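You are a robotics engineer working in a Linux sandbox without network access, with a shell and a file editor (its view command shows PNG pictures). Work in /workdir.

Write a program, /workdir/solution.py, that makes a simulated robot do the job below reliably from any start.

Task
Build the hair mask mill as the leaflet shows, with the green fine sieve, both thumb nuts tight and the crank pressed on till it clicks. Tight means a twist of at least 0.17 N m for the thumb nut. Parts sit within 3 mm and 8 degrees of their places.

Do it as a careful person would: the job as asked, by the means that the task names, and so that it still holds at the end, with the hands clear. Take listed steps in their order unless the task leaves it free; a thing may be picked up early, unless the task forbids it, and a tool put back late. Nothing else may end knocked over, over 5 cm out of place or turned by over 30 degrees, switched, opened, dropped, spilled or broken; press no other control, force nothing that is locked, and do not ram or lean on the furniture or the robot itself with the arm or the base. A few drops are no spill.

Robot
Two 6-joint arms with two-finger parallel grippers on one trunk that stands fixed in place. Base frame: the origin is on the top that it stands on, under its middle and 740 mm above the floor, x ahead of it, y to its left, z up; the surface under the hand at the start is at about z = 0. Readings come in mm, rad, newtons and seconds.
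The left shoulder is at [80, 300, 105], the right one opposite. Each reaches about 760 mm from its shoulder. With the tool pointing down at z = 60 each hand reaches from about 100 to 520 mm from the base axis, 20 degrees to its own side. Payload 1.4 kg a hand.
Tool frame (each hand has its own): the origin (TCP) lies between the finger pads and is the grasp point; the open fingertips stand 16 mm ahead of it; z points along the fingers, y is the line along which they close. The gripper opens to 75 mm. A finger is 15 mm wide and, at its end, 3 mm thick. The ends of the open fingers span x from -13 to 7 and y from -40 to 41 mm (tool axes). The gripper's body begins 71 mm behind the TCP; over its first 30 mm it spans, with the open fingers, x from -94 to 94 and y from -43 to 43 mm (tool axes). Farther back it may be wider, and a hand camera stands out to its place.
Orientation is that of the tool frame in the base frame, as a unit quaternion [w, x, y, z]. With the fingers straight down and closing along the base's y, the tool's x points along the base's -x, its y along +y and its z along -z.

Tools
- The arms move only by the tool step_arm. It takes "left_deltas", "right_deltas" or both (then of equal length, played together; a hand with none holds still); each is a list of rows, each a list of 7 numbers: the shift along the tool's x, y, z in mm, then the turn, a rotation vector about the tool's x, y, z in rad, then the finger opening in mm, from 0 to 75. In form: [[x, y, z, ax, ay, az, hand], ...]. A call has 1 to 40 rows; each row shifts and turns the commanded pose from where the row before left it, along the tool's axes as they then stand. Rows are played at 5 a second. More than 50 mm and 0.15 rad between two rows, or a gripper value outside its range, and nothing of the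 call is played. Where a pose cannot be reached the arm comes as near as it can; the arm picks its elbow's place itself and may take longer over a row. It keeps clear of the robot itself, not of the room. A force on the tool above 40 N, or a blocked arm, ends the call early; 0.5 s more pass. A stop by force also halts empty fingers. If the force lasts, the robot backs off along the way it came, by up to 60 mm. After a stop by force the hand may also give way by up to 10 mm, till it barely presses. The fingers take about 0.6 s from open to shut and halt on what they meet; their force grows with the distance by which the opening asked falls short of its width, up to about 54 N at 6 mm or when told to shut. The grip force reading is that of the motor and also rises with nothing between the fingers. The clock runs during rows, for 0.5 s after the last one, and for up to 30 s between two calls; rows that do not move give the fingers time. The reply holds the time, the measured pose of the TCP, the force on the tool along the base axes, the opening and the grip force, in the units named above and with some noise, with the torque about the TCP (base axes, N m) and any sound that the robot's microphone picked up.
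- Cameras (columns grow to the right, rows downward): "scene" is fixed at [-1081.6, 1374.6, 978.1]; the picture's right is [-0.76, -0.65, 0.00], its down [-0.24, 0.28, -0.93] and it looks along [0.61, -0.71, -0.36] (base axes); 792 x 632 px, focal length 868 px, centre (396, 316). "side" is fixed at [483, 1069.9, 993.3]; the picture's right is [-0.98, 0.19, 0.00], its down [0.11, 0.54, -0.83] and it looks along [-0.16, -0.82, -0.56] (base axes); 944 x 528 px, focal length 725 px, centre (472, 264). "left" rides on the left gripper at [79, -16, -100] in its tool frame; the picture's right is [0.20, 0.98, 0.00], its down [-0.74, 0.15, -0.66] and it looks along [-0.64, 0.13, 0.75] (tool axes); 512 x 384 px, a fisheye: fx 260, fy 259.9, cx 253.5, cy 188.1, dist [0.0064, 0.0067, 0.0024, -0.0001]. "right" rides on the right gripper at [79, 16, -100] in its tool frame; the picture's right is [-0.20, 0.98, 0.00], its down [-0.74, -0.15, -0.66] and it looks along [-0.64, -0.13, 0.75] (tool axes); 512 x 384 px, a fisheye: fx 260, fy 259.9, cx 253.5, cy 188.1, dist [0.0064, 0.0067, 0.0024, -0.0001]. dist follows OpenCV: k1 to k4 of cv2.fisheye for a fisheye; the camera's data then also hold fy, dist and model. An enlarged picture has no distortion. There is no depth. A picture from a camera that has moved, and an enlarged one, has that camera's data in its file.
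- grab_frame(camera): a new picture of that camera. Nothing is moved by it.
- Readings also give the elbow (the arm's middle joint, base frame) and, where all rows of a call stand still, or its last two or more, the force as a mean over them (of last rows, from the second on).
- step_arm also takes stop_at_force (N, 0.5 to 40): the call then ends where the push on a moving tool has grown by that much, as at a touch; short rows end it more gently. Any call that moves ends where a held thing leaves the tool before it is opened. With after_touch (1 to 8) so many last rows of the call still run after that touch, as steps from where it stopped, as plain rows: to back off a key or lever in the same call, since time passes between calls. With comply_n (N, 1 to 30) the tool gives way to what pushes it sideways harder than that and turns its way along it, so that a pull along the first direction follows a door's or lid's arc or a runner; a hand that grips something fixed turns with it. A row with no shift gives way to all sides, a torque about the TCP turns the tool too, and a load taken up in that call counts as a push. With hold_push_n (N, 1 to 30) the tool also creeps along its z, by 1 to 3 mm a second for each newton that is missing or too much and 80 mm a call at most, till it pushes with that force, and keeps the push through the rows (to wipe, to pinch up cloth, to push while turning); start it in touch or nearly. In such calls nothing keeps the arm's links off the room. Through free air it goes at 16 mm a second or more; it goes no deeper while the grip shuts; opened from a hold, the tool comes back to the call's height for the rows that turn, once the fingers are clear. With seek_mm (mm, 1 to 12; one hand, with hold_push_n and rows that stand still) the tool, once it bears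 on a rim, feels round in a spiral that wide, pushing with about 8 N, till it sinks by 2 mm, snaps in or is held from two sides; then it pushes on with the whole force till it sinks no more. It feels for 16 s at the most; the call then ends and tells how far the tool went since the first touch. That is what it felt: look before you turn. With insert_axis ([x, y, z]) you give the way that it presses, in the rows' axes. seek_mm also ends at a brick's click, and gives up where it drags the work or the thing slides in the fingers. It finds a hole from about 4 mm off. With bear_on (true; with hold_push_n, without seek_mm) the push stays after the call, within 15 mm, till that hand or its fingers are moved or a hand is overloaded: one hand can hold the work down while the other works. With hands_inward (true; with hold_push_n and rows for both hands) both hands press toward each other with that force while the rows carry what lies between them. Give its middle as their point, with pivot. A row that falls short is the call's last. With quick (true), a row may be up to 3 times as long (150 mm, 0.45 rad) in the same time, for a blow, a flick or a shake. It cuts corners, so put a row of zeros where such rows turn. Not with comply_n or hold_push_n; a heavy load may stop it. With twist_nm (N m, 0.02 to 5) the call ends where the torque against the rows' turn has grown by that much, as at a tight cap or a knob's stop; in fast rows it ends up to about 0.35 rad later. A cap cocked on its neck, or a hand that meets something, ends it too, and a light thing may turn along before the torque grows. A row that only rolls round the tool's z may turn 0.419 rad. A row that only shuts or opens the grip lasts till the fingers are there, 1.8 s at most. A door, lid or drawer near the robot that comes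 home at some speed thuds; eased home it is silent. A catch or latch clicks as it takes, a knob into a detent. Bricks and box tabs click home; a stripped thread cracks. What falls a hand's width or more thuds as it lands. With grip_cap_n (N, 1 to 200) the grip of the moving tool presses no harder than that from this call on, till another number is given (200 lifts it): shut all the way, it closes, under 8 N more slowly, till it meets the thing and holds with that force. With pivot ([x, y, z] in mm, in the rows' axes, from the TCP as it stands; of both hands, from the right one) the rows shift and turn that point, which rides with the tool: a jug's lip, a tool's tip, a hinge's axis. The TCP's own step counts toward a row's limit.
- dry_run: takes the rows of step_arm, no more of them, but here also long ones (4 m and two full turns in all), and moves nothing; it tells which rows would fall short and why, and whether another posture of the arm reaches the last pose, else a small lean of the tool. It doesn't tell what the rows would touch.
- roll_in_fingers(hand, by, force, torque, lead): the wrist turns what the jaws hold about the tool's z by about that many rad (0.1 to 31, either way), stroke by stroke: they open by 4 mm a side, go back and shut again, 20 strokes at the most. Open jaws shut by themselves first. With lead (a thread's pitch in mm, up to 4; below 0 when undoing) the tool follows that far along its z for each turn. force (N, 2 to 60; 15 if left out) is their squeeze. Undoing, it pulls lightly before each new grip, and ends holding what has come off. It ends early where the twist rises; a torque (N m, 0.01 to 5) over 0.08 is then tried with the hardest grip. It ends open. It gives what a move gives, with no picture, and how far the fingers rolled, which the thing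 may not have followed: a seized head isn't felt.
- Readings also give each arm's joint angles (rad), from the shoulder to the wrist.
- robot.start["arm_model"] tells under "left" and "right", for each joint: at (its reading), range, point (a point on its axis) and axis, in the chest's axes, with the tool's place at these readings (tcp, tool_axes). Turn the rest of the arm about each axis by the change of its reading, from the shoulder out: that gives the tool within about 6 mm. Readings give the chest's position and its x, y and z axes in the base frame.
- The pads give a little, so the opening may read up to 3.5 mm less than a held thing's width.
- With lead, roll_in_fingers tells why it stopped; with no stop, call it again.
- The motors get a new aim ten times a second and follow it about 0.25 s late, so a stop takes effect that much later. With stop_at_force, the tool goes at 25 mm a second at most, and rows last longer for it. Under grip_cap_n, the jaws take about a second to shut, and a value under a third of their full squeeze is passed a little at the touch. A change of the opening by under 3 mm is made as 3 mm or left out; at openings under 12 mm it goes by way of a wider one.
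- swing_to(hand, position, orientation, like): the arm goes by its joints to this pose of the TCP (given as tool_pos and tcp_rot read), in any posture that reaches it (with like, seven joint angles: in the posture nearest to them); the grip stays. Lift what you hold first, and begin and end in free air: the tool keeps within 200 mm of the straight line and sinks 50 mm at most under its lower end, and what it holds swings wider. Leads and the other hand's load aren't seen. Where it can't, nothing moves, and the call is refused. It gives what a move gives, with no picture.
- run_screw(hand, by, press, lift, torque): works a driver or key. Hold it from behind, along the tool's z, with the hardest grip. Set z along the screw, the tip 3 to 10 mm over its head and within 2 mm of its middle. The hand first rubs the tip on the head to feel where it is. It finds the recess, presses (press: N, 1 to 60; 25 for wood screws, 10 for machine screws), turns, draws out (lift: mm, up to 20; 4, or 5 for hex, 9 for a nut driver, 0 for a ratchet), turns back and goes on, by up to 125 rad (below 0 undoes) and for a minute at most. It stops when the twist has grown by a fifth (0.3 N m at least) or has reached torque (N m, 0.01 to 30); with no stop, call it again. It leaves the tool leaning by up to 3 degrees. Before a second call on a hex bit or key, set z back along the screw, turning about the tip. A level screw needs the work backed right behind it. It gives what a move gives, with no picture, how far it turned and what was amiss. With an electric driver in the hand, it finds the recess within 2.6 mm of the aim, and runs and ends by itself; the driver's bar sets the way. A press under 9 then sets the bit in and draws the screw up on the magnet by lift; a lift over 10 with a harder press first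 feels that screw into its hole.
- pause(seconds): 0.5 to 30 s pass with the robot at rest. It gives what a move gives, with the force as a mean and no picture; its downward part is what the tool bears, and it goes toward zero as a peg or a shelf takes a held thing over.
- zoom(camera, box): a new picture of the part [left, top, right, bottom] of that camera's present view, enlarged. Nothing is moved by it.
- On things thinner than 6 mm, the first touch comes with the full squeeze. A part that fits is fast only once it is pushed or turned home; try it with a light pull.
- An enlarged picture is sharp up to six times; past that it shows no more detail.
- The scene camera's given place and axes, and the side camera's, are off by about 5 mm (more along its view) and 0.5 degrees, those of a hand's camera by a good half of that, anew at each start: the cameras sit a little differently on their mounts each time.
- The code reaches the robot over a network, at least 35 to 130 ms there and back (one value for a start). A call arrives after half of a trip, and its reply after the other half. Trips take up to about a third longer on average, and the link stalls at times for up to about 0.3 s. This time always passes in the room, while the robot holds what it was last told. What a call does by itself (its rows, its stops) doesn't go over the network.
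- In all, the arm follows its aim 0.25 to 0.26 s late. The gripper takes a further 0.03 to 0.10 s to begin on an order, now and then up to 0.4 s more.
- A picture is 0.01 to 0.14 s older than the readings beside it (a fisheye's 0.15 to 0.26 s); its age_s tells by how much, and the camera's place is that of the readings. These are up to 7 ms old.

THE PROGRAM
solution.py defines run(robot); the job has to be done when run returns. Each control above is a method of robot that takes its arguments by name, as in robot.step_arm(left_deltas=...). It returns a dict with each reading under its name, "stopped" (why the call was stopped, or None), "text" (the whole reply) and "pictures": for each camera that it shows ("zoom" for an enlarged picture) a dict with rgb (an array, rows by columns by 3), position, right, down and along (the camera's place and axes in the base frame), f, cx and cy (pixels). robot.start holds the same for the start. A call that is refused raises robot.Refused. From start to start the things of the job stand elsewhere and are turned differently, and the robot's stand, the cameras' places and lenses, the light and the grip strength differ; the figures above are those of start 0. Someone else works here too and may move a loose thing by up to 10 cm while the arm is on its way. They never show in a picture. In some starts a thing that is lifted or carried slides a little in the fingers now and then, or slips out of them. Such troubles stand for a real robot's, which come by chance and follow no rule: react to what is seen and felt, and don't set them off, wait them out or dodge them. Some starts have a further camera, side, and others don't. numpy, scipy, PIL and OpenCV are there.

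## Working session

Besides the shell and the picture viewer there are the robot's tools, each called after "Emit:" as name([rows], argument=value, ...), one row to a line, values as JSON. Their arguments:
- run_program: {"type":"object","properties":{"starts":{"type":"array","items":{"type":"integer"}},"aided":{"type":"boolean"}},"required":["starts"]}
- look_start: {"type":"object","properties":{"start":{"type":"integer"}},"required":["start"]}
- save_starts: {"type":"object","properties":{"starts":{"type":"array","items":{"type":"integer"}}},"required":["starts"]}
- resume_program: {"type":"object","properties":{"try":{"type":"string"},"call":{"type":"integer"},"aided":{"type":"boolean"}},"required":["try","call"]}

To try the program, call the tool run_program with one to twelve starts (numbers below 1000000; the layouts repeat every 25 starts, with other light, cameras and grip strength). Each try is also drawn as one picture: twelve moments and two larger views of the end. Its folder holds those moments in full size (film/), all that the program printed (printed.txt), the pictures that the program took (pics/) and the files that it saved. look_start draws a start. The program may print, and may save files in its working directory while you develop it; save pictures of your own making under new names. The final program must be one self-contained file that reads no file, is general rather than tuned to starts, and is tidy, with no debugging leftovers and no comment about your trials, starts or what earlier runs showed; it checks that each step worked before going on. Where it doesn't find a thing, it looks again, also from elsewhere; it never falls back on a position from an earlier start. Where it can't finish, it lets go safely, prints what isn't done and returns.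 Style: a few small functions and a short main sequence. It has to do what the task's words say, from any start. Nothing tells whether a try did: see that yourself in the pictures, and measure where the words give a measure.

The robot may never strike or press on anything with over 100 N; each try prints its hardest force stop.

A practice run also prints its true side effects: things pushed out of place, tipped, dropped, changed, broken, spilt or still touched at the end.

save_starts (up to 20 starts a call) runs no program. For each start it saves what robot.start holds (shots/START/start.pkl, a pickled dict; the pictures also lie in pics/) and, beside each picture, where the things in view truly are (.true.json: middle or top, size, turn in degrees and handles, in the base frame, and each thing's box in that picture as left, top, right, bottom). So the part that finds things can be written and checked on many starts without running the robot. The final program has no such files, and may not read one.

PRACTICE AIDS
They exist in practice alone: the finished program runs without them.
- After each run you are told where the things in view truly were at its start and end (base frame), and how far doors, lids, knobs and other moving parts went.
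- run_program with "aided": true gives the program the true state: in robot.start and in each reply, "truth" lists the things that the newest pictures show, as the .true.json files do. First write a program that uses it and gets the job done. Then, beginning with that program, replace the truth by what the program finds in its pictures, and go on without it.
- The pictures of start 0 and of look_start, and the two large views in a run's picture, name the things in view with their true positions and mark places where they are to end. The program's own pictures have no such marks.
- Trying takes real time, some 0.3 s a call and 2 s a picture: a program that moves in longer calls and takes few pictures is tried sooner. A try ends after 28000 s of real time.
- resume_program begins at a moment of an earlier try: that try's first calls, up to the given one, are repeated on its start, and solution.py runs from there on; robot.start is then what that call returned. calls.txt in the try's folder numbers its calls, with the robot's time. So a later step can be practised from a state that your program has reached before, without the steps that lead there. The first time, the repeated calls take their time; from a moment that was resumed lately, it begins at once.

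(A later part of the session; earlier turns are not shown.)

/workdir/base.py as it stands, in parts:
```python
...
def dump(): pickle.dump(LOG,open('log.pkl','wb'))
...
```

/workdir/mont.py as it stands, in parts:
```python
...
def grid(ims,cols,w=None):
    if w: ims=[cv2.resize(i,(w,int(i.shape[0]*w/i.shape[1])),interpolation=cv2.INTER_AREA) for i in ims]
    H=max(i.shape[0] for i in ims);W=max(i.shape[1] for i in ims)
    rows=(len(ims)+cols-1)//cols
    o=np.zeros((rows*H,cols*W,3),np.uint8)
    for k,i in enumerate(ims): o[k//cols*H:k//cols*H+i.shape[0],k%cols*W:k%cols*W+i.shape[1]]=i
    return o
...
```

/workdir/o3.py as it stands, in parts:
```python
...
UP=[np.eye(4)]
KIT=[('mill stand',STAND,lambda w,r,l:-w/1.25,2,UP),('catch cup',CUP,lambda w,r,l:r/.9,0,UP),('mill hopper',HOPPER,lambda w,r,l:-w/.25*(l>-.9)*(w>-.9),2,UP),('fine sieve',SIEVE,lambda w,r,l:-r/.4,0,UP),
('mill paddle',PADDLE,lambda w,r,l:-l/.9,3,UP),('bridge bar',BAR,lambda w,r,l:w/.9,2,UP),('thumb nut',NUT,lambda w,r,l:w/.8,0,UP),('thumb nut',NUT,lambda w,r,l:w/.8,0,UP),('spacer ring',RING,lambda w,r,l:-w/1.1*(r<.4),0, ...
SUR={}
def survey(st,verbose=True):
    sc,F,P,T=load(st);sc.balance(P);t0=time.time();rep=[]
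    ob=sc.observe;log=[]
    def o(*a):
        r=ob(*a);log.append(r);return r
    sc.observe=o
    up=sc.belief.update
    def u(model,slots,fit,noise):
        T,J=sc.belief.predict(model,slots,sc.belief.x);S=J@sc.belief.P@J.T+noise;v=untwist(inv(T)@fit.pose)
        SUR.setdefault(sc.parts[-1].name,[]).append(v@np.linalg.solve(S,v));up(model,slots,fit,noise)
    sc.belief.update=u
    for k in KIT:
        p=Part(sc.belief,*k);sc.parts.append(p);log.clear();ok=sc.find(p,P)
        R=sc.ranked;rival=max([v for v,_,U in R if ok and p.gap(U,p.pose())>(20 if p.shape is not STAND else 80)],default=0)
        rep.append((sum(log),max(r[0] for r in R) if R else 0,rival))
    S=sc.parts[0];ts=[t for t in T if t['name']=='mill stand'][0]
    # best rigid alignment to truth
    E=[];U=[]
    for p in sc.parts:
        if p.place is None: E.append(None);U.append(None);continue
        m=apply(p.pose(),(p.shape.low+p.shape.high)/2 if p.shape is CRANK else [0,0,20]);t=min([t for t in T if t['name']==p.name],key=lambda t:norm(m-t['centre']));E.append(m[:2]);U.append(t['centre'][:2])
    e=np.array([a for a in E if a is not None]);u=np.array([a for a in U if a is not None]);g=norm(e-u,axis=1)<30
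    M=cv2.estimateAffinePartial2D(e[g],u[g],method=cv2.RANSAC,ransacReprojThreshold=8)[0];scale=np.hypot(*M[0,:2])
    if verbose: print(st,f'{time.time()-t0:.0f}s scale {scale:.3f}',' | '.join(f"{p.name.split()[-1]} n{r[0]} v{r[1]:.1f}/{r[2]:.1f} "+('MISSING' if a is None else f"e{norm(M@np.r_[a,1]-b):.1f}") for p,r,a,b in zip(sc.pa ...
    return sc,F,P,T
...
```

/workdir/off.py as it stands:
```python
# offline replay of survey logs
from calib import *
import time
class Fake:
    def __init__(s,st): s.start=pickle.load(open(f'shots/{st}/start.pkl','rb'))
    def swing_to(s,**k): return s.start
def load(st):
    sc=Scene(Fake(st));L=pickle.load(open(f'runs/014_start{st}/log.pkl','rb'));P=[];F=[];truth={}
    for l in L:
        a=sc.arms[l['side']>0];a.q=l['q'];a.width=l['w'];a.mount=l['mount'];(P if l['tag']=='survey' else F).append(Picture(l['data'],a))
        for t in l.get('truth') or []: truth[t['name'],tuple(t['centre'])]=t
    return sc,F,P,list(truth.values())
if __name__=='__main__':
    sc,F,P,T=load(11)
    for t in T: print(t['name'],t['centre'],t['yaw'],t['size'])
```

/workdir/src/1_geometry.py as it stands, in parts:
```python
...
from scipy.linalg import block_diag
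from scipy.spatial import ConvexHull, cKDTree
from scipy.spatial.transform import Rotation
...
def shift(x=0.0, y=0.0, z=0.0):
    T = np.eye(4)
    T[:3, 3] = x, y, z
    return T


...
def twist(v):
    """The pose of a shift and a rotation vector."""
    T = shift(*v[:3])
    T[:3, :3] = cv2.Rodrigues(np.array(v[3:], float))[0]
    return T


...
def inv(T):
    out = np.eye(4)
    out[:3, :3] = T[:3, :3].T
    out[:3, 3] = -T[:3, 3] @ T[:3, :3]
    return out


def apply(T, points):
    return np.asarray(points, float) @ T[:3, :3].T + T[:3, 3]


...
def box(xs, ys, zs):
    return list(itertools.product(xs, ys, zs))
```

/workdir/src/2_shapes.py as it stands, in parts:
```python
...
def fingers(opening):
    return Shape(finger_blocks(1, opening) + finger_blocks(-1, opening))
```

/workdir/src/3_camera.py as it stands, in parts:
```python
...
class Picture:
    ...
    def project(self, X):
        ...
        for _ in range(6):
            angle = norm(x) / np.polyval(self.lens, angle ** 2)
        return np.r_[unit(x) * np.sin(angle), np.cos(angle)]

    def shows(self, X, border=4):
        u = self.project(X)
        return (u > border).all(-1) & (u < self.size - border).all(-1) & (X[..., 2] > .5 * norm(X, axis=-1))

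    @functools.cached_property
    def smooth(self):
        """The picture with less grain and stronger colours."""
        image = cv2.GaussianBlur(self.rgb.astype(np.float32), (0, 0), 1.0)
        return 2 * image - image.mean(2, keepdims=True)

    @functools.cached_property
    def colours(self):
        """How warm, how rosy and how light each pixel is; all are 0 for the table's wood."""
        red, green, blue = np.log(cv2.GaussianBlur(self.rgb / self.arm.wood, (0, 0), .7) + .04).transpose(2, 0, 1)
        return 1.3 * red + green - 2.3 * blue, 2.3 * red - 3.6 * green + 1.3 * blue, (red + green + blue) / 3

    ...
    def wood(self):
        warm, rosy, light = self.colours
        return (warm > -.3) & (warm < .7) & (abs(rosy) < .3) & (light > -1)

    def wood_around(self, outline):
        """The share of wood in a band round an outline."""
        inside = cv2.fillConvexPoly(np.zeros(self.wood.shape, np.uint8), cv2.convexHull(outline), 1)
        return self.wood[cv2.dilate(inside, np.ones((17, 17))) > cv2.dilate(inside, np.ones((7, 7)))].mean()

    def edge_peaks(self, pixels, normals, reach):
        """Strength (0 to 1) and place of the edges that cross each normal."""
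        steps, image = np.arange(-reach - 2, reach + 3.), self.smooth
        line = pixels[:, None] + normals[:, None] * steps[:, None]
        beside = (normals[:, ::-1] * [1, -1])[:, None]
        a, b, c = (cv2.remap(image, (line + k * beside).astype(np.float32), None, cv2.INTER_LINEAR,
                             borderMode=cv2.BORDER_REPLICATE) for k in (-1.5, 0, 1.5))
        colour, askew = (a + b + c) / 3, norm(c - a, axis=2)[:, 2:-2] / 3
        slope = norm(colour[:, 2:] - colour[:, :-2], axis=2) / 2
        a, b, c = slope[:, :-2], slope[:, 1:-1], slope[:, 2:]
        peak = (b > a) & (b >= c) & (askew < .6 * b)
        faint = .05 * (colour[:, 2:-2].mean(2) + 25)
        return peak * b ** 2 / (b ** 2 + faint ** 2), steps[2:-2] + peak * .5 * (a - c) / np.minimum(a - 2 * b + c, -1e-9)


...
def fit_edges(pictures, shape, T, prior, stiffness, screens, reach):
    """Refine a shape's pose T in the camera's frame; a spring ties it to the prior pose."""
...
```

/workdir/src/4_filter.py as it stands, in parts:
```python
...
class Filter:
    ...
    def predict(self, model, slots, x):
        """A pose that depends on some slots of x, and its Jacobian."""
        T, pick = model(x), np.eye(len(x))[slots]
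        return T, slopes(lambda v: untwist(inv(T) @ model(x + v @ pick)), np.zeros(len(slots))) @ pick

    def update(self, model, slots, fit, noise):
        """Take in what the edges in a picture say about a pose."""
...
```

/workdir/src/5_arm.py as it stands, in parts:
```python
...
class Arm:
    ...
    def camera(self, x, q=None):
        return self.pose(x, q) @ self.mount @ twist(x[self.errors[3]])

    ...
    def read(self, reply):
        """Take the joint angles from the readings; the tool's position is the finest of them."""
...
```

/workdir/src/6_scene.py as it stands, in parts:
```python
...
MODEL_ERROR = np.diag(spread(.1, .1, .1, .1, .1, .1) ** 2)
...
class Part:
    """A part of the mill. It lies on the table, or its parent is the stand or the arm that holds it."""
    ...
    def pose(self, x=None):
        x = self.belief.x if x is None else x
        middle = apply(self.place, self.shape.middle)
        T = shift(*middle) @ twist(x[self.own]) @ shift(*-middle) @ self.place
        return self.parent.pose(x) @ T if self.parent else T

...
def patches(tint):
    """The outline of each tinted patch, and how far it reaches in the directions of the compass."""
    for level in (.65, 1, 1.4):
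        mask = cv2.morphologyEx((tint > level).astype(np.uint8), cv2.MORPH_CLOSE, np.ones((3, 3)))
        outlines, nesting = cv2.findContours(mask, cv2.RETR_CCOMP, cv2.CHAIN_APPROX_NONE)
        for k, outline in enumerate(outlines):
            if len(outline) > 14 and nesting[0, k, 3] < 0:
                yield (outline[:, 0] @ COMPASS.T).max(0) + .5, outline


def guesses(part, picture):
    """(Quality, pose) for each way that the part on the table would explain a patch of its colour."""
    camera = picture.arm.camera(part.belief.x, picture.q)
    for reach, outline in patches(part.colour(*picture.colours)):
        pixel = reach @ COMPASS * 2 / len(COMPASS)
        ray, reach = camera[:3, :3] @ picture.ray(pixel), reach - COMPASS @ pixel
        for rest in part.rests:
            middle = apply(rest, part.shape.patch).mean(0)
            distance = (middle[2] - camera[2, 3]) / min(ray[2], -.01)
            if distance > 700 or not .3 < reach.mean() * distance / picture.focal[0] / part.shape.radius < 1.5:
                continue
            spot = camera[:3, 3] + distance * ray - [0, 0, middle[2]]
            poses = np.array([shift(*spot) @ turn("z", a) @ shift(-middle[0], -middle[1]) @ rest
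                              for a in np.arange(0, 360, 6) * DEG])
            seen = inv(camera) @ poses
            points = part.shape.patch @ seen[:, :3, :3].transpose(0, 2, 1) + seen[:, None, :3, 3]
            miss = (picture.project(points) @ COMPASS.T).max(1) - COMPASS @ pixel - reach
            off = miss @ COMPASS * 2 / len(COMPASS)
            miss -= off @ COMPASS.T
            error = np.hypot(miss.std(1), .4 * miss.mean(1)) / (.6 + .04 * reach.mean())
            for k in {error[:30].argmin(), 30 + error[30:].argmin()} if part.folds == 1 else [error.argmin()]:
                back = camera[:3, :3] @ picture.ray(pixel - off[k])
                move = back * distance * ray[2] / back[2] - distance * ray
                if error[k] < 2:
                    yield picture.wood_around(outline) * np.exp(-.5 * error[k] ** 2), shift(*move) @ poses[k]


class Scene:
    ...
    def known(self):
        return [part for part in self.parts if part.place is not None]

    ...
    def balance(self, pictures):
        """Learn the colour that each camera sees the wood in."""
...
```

```bash
cd /workdir && python3 - <<'EOF'
s=open('src/6_scene.py').read()
s+='''
    def meet_fingers(self, picture):
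        """Learn how a camera sits on its hand from a picture of the open fingers."""
        arm = picture.arm

        def model(x):
            return inv(arm.mount @ twist(x[arm.errors[3]]))

        expected, J = self.belief.predict(model, arm.errors[3], self.belief.x)
        stiffness = np.linalg.inv(J @ self.belief.P @ J.T + MODEL_ERROR)
        fit = max((fit_edges([picture], fingers(round(picture.width, 1)), shift(*off) @ expected, expected, stiffness, (), 2.5)
                   for off in box((-3, 0, 3), (-3, 0, 3), (-5, 0, 5))), key=lambda fit: fit.score)
        if fit.score > .36:
            self.belief.update(model, arm.errors[3], fit, 9 * MODEL_ERROR)
        return fit.score > .36

    def carve(self, pictures):
        """Map the other things in the room: they may be wherever no camera saw past to the bare table."""
        xs, ys, zs = np.arange(-20, 760, 10), np.arange(-880, 760, 10), np.arange(4, 480, 10)
        cells = np.stack(np.meshgrid(xs, ys, zs, indexing="ij"), -1).astype(float)
        free = np.zeros(cells.shape[:3], bool)
        for picture in pictures:
            eye, bare = inv(picture.arm.camera(self.belief.x, picture.q)), picture.wood.astype(np.uint8)
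            for part in self.known():
                X = apply(eye @ part.pose(), part.shape.points)
                if (X[:, 2] > 0).all():
                    hull = cv2.convexHull(picture.project(X).round().astype(np.int32))
                    cv2.polylines(cv2.fillConvexPoly(bare, hull, 1), [hull], True, 1, 9)
            X = apply(eye, cells[:, :, :30])
            shown = picture.shows(X)
            free[:, :, :30][shown] |= cv2.erode(bare, np.ones((5, 5)))[tuple(picture.project(X[shown]).astype(int).T[::-1])] > 0
        solid = ~np.logical_or.accumulate(free, axis=2)
        self.solid = solid
        self.room = cKDTree(cells[solid & ~binary_erosion(solid, border_value=1) | solid & (cells[..., 2] < 5)])
'''
open('src/6_scene.py','w').write(s)
s=open('src/1_geometry.py').read()
s=s.replace("from scipy.spatial import","from scipy.ndimage import binary_erosion\nfrom scipy.spatial import")
open('src/1_geometry.py','w').write(s)
s=open('o3.py').read()
s=s.replace("t0=time.time();rep=[]","t0=time.time();rep=[];print([sc.meet_fingers(f) for f in F],end=' ')")
open('o3.py','w').write(s)
EOF
cat > o5.py <<'EOF'
from o3 import *
ims=[]
for st in (3,5,9,11,12,14,21,22):
    sc,F,P,T=survey(st);t=time.time();sc.carve(P);x=sc.belief.x
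    for a in sc.arms: print('   ',np.degrees(x[a.errors[0]]),x[a.errors[2]]*[1,1,1,57,57,57],x[a.errors[3]]*[1,1,1,57,57,57])
    h=sc.solid.sum(2)*10.;im=cv2.applyColorMap((np.sqrt(np.minimum(h,300)/300)*255).astype(np.uint8),cv2.COLORMAP_TURBO);im[h==0]=0
    im=cv2.resize(im,None,fx=4,fy=4,interpolation=0)
    for p in sc.known():
        for X in apply(p.pose(),p.shape.points[::5]): cv2.circle(im,(int((X[1]+885)*.4),int((X[0]+25)*.4)),0,(255,255,255))
    ims.append(im[::-1,::-1].copy())
print(time.time()-t,sc.room.n)
for n,v in SUR.items(): print(n,np.percentile(v,[25,50,75,90,100]))
cv2.imwrite('pics/a.png',grid(ims,2))
EOF
export OMP_NUM_THREADS=1; time python3 o5.py | cut -c1-120
```

```text
[np.True_, np.True_] 3 12s scale 0.994 stand n7 v1.0/0.0 e1.2 | cup n2 v0.9/0.0 e2.0 | hopper n4 v0.4/0.0 e0.9 | sieve n
    [ 1.35 -0.9  -0.06 -3.39 -1.44 -4.63] [-6.03  0.19  0.56  0.02  0.4   0.33] [-2.06  0.2  -1.46 -0.31 -0.08 -0.02]
    [-0.12 -0.65  1.73 -0.94  2.05 -2.66] [ 5.79 -0.65  3.02 -0.   -0.5  -0.03] [-0.52 -1.89  2.01 -0.14  0.06  0.07]
[np.True_, np.True_] 5 13s scale 0.993 stand n7 v1.6/0.0 e1.3 | cup n6 v1.2/0.5 e1.6 | hopper n4 v0.2/0.0 e0.6 | sieve n
    [-0.02 -0.45  1.12  0.39 -0.39 -3.86] [ 4.96 -0.5  -0.16 -0.35 -0.78  0.02] [ 2.94  1.03 -7.9  -0.29 -0.08 -0.25]
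    [-0.14  0.11  0.57 -2.19 -0.79  1.59] [-4.94  0.4   1.69  0.23 -0.7  -0.05] [ 1.37  0.52 -0.3   0.    0.08 -0.06]
[np.True_, np.True_] 9 15s scale 0.998 stand n10 v1.5/0.0 e0.4 | cup n8 v1.6/0.0 e1.3 | hopper n7 v0.4/0.0 e2.1 | sieve 
    [ 1.05  0.19  0.73 -1.93 -0.79  1.56] [-7.26 -1.77  0.33 -0.09 -0.98  0.32] [ 0.51  0.3  -4.2  -0.39  0.11  0.14]
    [ 0.11 -0.1   1.16  4.77  1.65  2.14] [ 7.58  1.25 -3.71  0.47 -0.55  0.  ] [ 0.55 -0.16  0.32  0.02  0.17  0.16]
[np.True_, np.True_] 11 15s scale 0.996 stand n10 v2.1/0.0 e1.5 | cup n7 v2.1/0.0 e3.2 | hopper n9 v1.4/0.2 e0.9 | sieve
    [ 0.08 -0.3   0.42 -0.36 -0.28  0.05] [-0.54 -1.27  0.65 -0.19 -0.58  0.04] [-0.3   0.12 -3.14 -0.26 -0.04 -0.1 ]
    [ 0.07 -0.22  1.29 -1.36 -0.93  0.04] [ 0.4   1.44  0.35  0.08 -0.94 -0.02] [ 1.1  -2.19  1.31 -0.16  0.02 -0.19]
[np.True_, np.True_] 12 13s scale 0.997 stand n9 v2.1/0.0 e0.9 | cup n7 v1.6/0.0 e0.5 | hopper n9 v0.9/0.0 e1.0 | sieve 
    [ 0.53 -0.34  0.51 -2.   -1.03 -0.1 ] [-7.9  -0.1  -1.27 -0.15 -0.54  0.15] [-1.42  0.36 -2.34 -0.23 -0.3  -0.09]
    [ 0.27  0.17  0.73  2.36  0.56 -2.25] [ 7.69  0.04 -3.46  0.21 -0.97  0.04] [-1.66 -0.98  2.69  0.09  0.09  0.03]
[np.True_, np.True_] 14 11s scale 0.994 stand n9 v1.2/0.0 e0.8 | cup n8 v1.8/0.0 e0.6 | hopper n4 v0.4/0.0 e0.1 | sieve 
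    [-0.11 -0.6   0.44 -0.68  0.13 -0.83] [ 1.93 -0.84 -0.84  0.13 -0.05 -0.03] [-0.2   0.76  4.54 -0.14  0.26  0.17]
    [-0.37  0.11 -0.19 -1.87  0.86 -1.57] [-2.14  0.97  1.26  0.27 -0.42 -0.11] [ 0.19 -1.13  8.33  0.02  0.03 -0.03]
[np.True_, np.True_] 21 12s scale 0.994 stand n10 v1.1/0.0 e0.7 | cup n3 v1.0/0.0 e2.3 | hopper n4 v0.4/0.0 e0.3 | sieve
    [ 0.41 -1.11  1.03 -1.3  -1.79 -1.99] [ 0.42 -0.26  2.25 -0.1   0.19  0.1 ] [ 0.73  0.26  1.42 -0.3   0.16  0.01]
    [-0.62  0.9   0.21 -3.34  1.04 -1.27] [-6.34  2.15  7.43  0.02 -0.45 -0.2 ] [-2.72 -1.19 -1.74 -0.14 -0.1   0.02]
[np.True_, np.True_] 22 12s scale 0.991 stand n9 v1.5/0.0 e0.9 | cup n4 v0.8/0.0 e0.6 | hopper n5 v0.7/0.0 e0.6 | sieve 
    [-0.09 -0.34  0.77 -1.79  2.09 -0.5 ] [ 1.21 -1.05  1.01 -0.29 -0.45  0.01] [-1.19  1.33  2.05 -0.22 -0.08 -0.02]
    [-0.2   0.44  0.86 -1.06  2.98  0.01] [-1.53  0.69  2.59  0.19 -0.54 -0.08] [-0.    0.58  3.23 -0.02  0.02 -0.01]
0.48409318923950195 43437
mill stand [0.68 1.19 2.34 4.91 5.94]
catch cup [0.39 0.82 1.52 2.81 4.42]
mill hopper [0.14 0.54 0.93 1.32 3.01]
fine sieve [0.3  0.59 0.76 1.24 2.44]
mill paddle [0.08 0.39 1.06 2.28 7.34]
bridge bar [0.23 0.5  0.92 1.59 5.  ]
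thumb nut [0.11 0.41 1.11 2.09 7.5 ]
spacer ring [0.08 0.22 0.87 1.46 3.49]
crank [0.19 0.43 0.74 1.11 4.23]
real	1m48.717s
user	1m48.444s
sys	0m0.738s
```

View /workdir/pics/a.png

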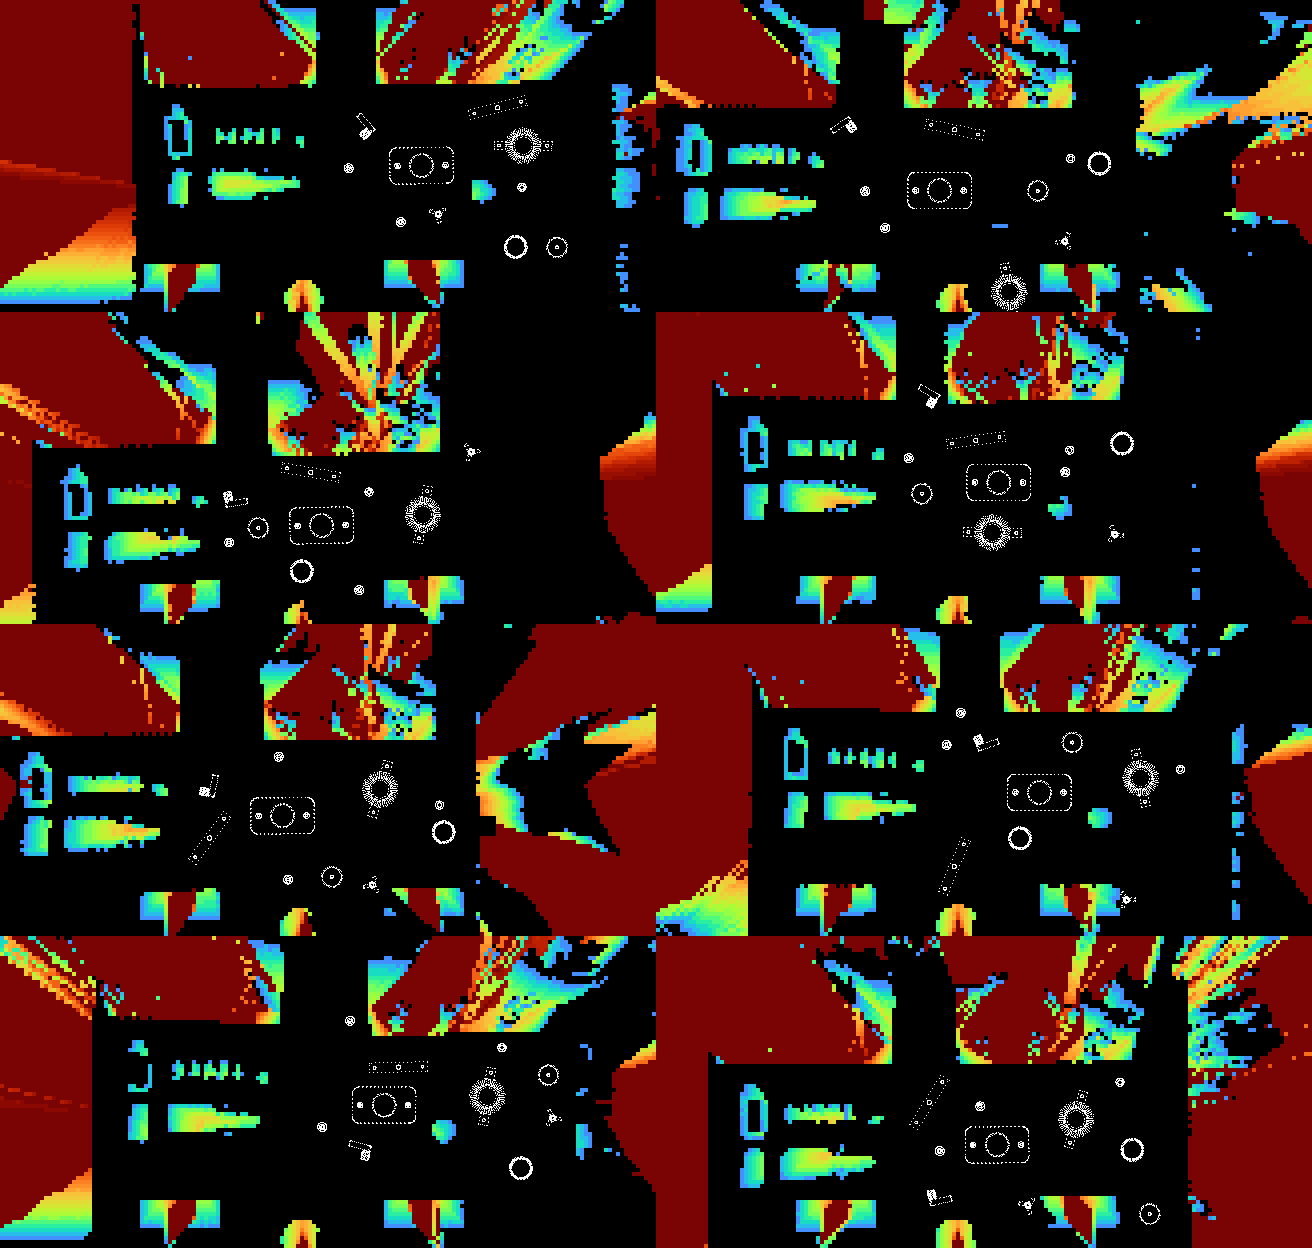

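```bash
cd /workdir && cat > o6.py <<'EOF'
from off import *
ims=[]
for st,ks in ((3,(5,6)),(9,(5,6)),(11,(5,9)),(5,(3,6))):
    sc,F,P,T=load(st);sc.balance(P)
    for k in ks:
        w=P[k].colours[0];ims.append(P[k].rgb[...,::-1]);ims.append(cv2.applyColorMap(np.clip((w+.6)*255,0,255).astype(np.uint8),cv2.COLORMAP_TURBO))
im=grid(ims,4,w=400);im[:15]=cv2.applyColorMap(np.linspace(0,255,1600).astype(np.uint8)[None].repeat(15,0),cv2.COLORMAP_TURBO);im[:15,::160]=0
cv2.imwrite('pics/a.png',im)
EOF
python3 o6.py
```

```text
(no output)
```

View /workdir/pics/a.png

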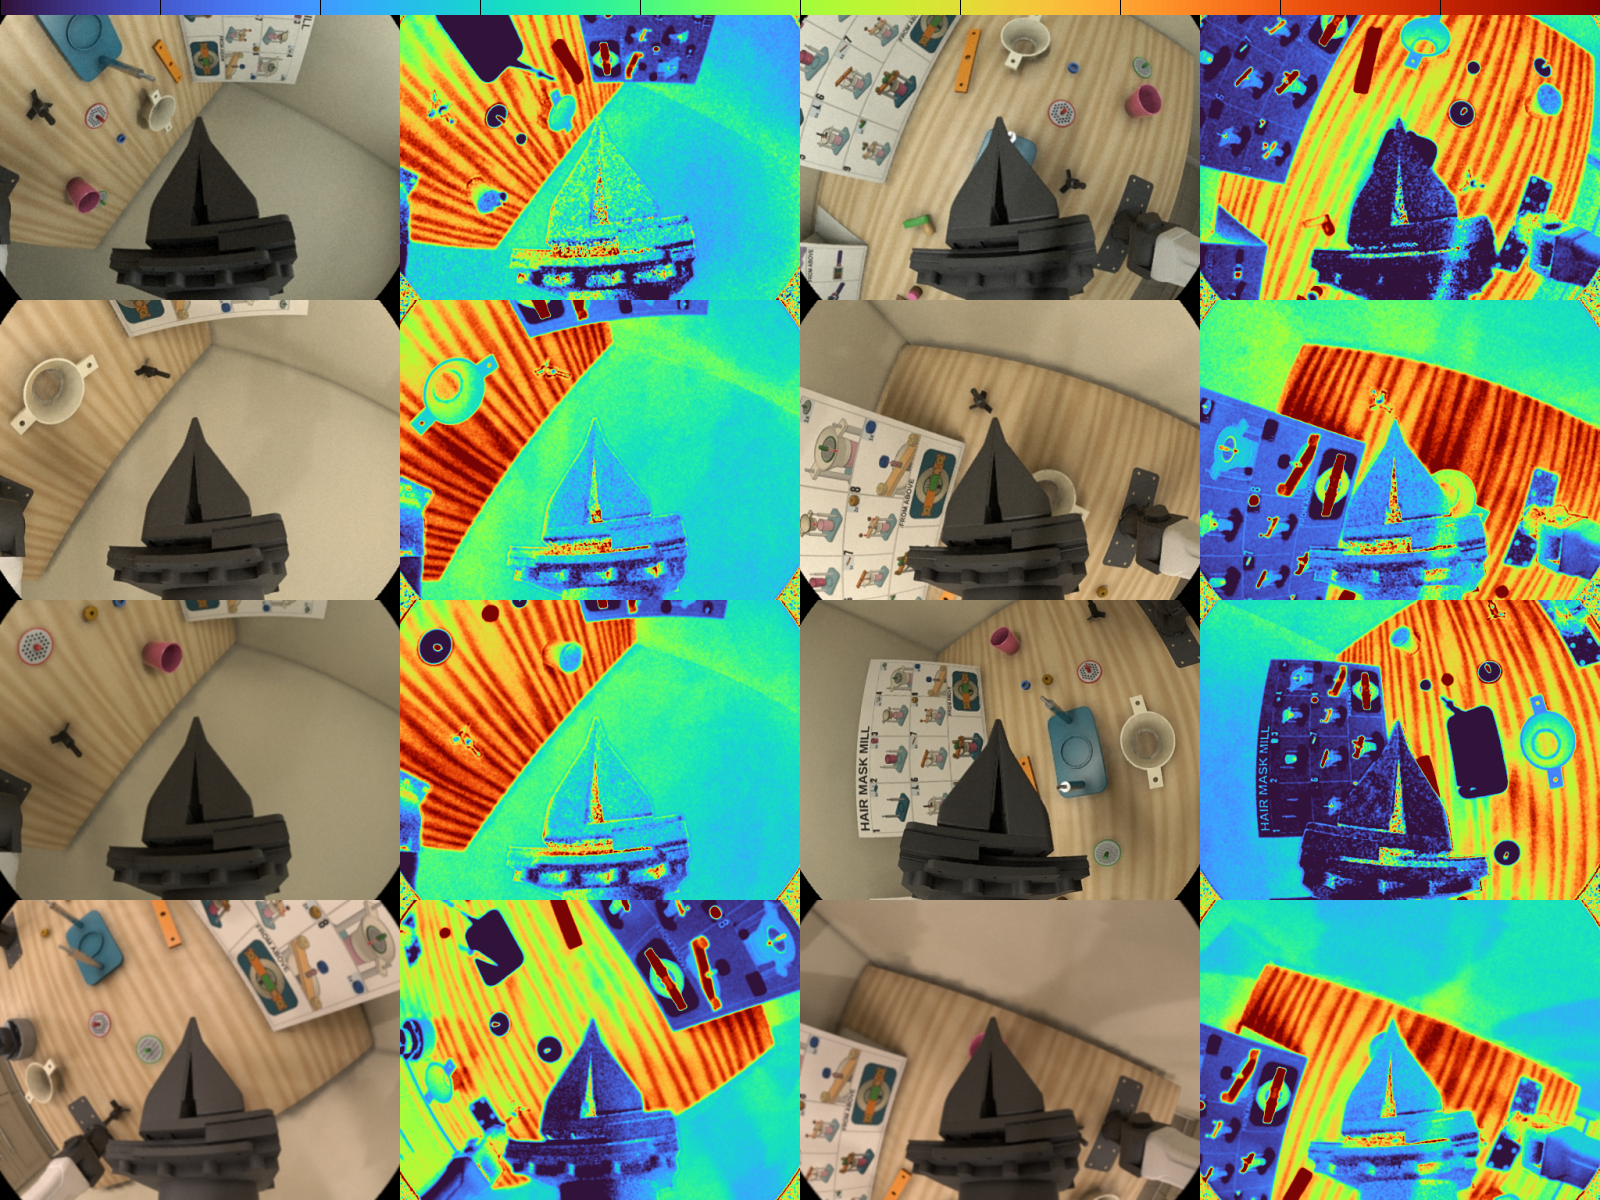

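```bash
cd /workdir && python3 - <<'EOF'
s=open('src/3_camera.py').read()
a=s.index('    @functools.cached_property\n    def wood(self)');b=s.index('    def edge_peaks')
s=s[:a]+'''    def wood(self, least):
        """Where the table shows. Glare makes it look less warm, nearly like the walls."""
        warm, rosy, light = self.colours
        return (cv2.GaussianBlur(warm, (0, 0), 1.5) > least) & (warm < .65) & (abs(rosy) < .3) & (light > -.8)

'''+s[b:]
open('src/3_camera.py','w').write(s)
s=open('src/6_scene.py').read()
s=s.replace("for level in (.65, 1, 1.4):","for level in (.5, .75, 1, 1.25, 1.5):")
s=s.replace('''def guesses(part''','''def share_around(mask, outline):
    """How much of a band round an outline lies in a mask."""
    inside = cv2.fillConvexPoly(np.zeros(mask.shape, np.uint8), cv2.convexHull(outline), 1)
    return mask[cv2.dilate(inside, np.ones((17, 17))) > cv2.dilate(inside, np.ones((7, 7)))].mean()


def guesses(part''').replace("picture.wood_around(outline)","share_around(wood, outline)").replace("    camera = picture.arm.camera(part.belief.x, picture.q)\n","    camera, wood = picture.arm.camera(part.belief.x, picture.q), picture.wood(-.25)\n")
s=s.replace("picture.wood.astype(np.uint8)","cv2.morphologyEx(picture.wood(0).astype(np.uint8), cv2.MORPH_CLOSE, np.ones((5, 5)))")
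open('src/6_scene.py','w').write(s)
s=open('o3.py').read()
s=s.replace("-w/.25*(l>-.9)*(w>-.9)","(.3-w)/.42*(l>-.9)*(w>-.9)")
open('o3.py','w').write(s)
s=open('o5.py').read()
s=s.replace("    for a in sc.arms: print","    for a in []: print").replace("for n,v in SUR.items(): print(n,np.percentile(v,[25,50,75,90,100]))\n","")
open('o5.py','w').write(s)
EOF
export OMP_NUM_THREADS=1; time python3 o5.py | cut -c21-
```

```text
 3 15s scale 0.994 stand n7 v1.0/0.0 e1.2 | cup n2 v0.8/0.0 e2.0 | hopper n4 v0.4/0.0 e0.9 | sieve n1 v0.5/0.1 e0.9 | paddle n5 v0.9/0.0 e3.9 | bar n6 v1.7/0.0 e0.4 | nut n8 v2.8/2.1 e0.7 | nut n6 v2.3/0.5 e1.1 | ring n3 v0.7/0.0 e0.7 | crank n8 v1.7/0.9 e1.1
 5 15s scale 0.993 stand n7 v1.6/0.0 e1.3 | cup n6 v1.1/0.5 e1.6 | hopper n4 v0.2/0.0 e0.6 | sieve n9 v1.9/0.3 e1.6 | paddle n5 v0.6/0.0 e1.2 | bar n10 v2.2/0.0 e1.3 | nut n7 v2.2/2.1 e1.2 | nut n6 v2.2/0.0 e1.0 | ring n5 v1.0/0.0 e0.2 | crank n7 v1.1/1.0 e0.2
 9 18s scale 0.999 stand n10 v1.5/0.0 e0.4 | cup n8 v1.6/0.0 e1.2 | hopper n7 v0.5/0.0 e2.0 | sieve n9 v3.1/0.0 e0.3 | paddle n6 v1.1/0.0 e2.1 | bar n10 v3.6/0.0 e0.5 | nut n7 v3.1/2.6 e0.0 | nut n6 v2.6/0.5 e0.8 | ring n7 v2.1/0.3 e0.7 | crank n8 v2.3/1.5 e0.3
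 11 17s scale 0.996 stand n10 v2.1/0.0 e1.5 | cup n7 v2.2/0.0 e3.3 | hopper n9 v1.3/0.0 e0.9 | sieve n9 v2.7/0.0 e0.5 | paddle n6 v0.8/0.0 e3.2 | bar n8 v3.0/0.0 e0.3 | nut n8 v3.0/2.0 e0.3 | nut n5 v2.0/0.1 e0.7 | ring n8 v2.2/0.3 e0.6 | crank n7 v1.7/0.9 e1.4
 12 15s scale 0.997 stand n9 v2.1/0.0 e0.9 | cup n7 v1.5/0.0 e0.7 | hopper n8 v0.9/0.0 e1.5 | sieve n9 v3.0/0.0 e1.4 | paddle n7 v0.8/0.0 e2.0 | bar n9 v2.0/0.0 e1.1 | nut n8 v3.0/2.5 e0.5 | nut n9 v2.5/0.1 e0.6 | ring n6 v1.3/0.2 e0.7 | crank n6 v1.5/1.2 e0.7
 14 15s scale 0.994 stand n9 v1.2/0.0 e0.9 | cup n8 v1.7/0.0 e0.7 | hopper n4 v0.3/0.0 e0.2 | sieve n5 v1.8/0.0 e1.5 | paddle n2 v0.5/0.0 e1.1 | bar n9 v2.6/0.0 e1.3 | nut n7 v2.5/1.7 e0.4 | nut n6 v1.7/0.3 e1.0 | ring n4 v0.6/0.0 e1.1 | crank n7 v1.8/1.4 e0.6
 21 15s scale 0.996 stand n10 v1.1/0.0 e0.7 | cup n3 v1.0/0.0 e1.8 | hopper n4 v0.3/0.0 e0.5 | sieve n3 v0.9/0.0 e0.6 | paddle n3 v0.6/0.0 e2.6 | bar n8 v2.2/0.0 e0.3 | nut n6 v2.3/2.3 e0.7 | nut n9 v2.3/0.7 e1.6 | ring n5 v1.2/0.1 e1.4 | crank n9 v2.0/1.2 e0.0
 22 15s scale 0.991 stand n9 v1.5/0.0 e0.9 | cup n4 v0.8/0.0 e0.6 | hopper n5 v0.6/0.0 e0.6 | sieve n2 v0.6/0.0 e0.5 | paddle n6 v0.5/0.0 e1.8 | bar n10 v3.0/0.0 e0.4 | nut n9 v3.6/3.3 e0.7 | nut n9 v3.3/0.1 e0.9 | ring n5 v1.2/0.2 e0.6 | crank n6 v1.3/0.7 e0.4
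943
real	2m10.145s
user	2m10.094s
sys	0m0.900s
```

View /workdir/pics/a.png

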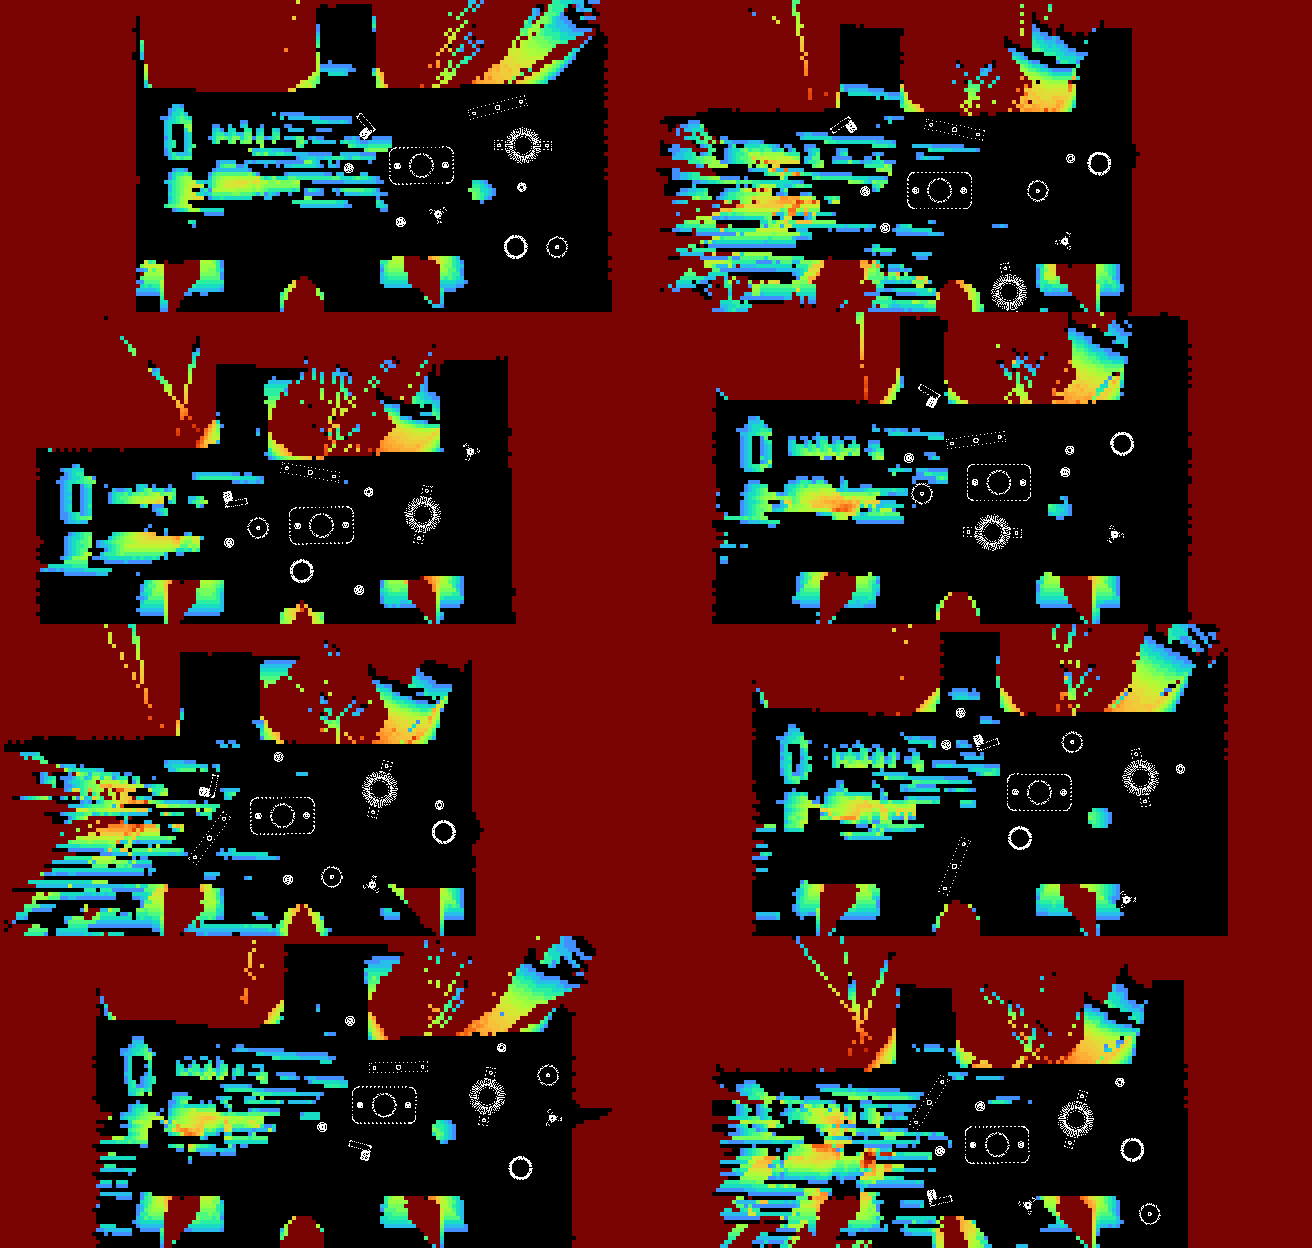

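```bash
cd /workdir && python3 - <<'EOF'
s=open('src/6_scene.py').read()
a=s.index('    def carve')
s=s[:a]+'''    def carve(self, pictures):
        """Map the other things in the room: they may be wherever no camera saw past to the bare table."""
        cells = np.moveaxis(np.mgrid[-20:760:10, -880:760:10, 4:480:10], 0, -1).astype(float)
        free = np.zeros(cells.shape[:3], bool)
        for picture in pictures:
            grain = cv2.morphologyEx(picture.wood(.03).astype(np.uint8), cv2.MORPH_CLOSE, np.ones((35, 35)))
            bare = binary_erosion(picture.wood(-.3) & (grain > 0), iterations=2)
            X = apply(inv(picture.arm.camera(self.belief.x, picture.q)), cells[:, :, :30])
            shown = picture.shows(X)
            free[:, :, :30][shown] |= bare[tuple(picture.project(X[shown]).astype(int).T[::-1])]
        footprints = np.concatenate([apply(part.pose(), part.shape.points)[:, :2] for part in self.known()])
        free[cKDTree(footprints).query(cells[:, :, 0, :2])[0] < 22] = True
        solid = ~np.logical_or.accumulate(free, axis=2)
        self.solid = solid
        self.room = cKDTree(cells[solid & ~binary_erosion(solid)])
'''
open('src/6_scene.py','w').write(s)
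EOF
cat > o5.py <<'EOF'
from o3 import *
import os
ims=[]
for st in (3,5,9,11,12,14,21,22):
    if not os.path.exists(f'sv{st}.pkl'):
        sc,F,P,T=survey(st);pickle.dump((sc.belief.x,sc.belief.P,[p.place for p in sc.parts]),open(f'sv{st}.pkl','wb'))
    sc,F,P,T=load(st);sc.balance(P);sc.parts=[Part(sc.belief,*k) for k in KIT];sc.belief.x,sc.belief.P,pl=pickle.load(open(f'sv{st}.pkl','rb'))
    for p,q in zip(sc.parts,pl): p.place=q
    sc.carve(P)
    h=sc.solid.sum(2)*10.;im=cv2.applyColorMap((np.sqrt(np.minimum(h,300)/300)*255).astype(np.uint8),cv2.COLORMAP_TURBO);im[h==0]=0
    im=cv2.resize(im,None,fx=4,fy=4,interpolation=0)
    for p in sc.known():
        for X in apply(p.pose(),p.shape.points[::5]): cv2.circle(im,(int((X[1]+885)*.4),int((X[0]+25)*.4)),0,(255,255,255))
    ims.append(im[::-1,::-1].copy())
cv2.imwrite('pics/a.png',grid(ims,2))
EOF
export OMP_NUM_THREADS=1; time python3 o5.py >/dev/null
```

```text
real	2m13.407s
user	2m13.317s
sys	0m0.944s
```

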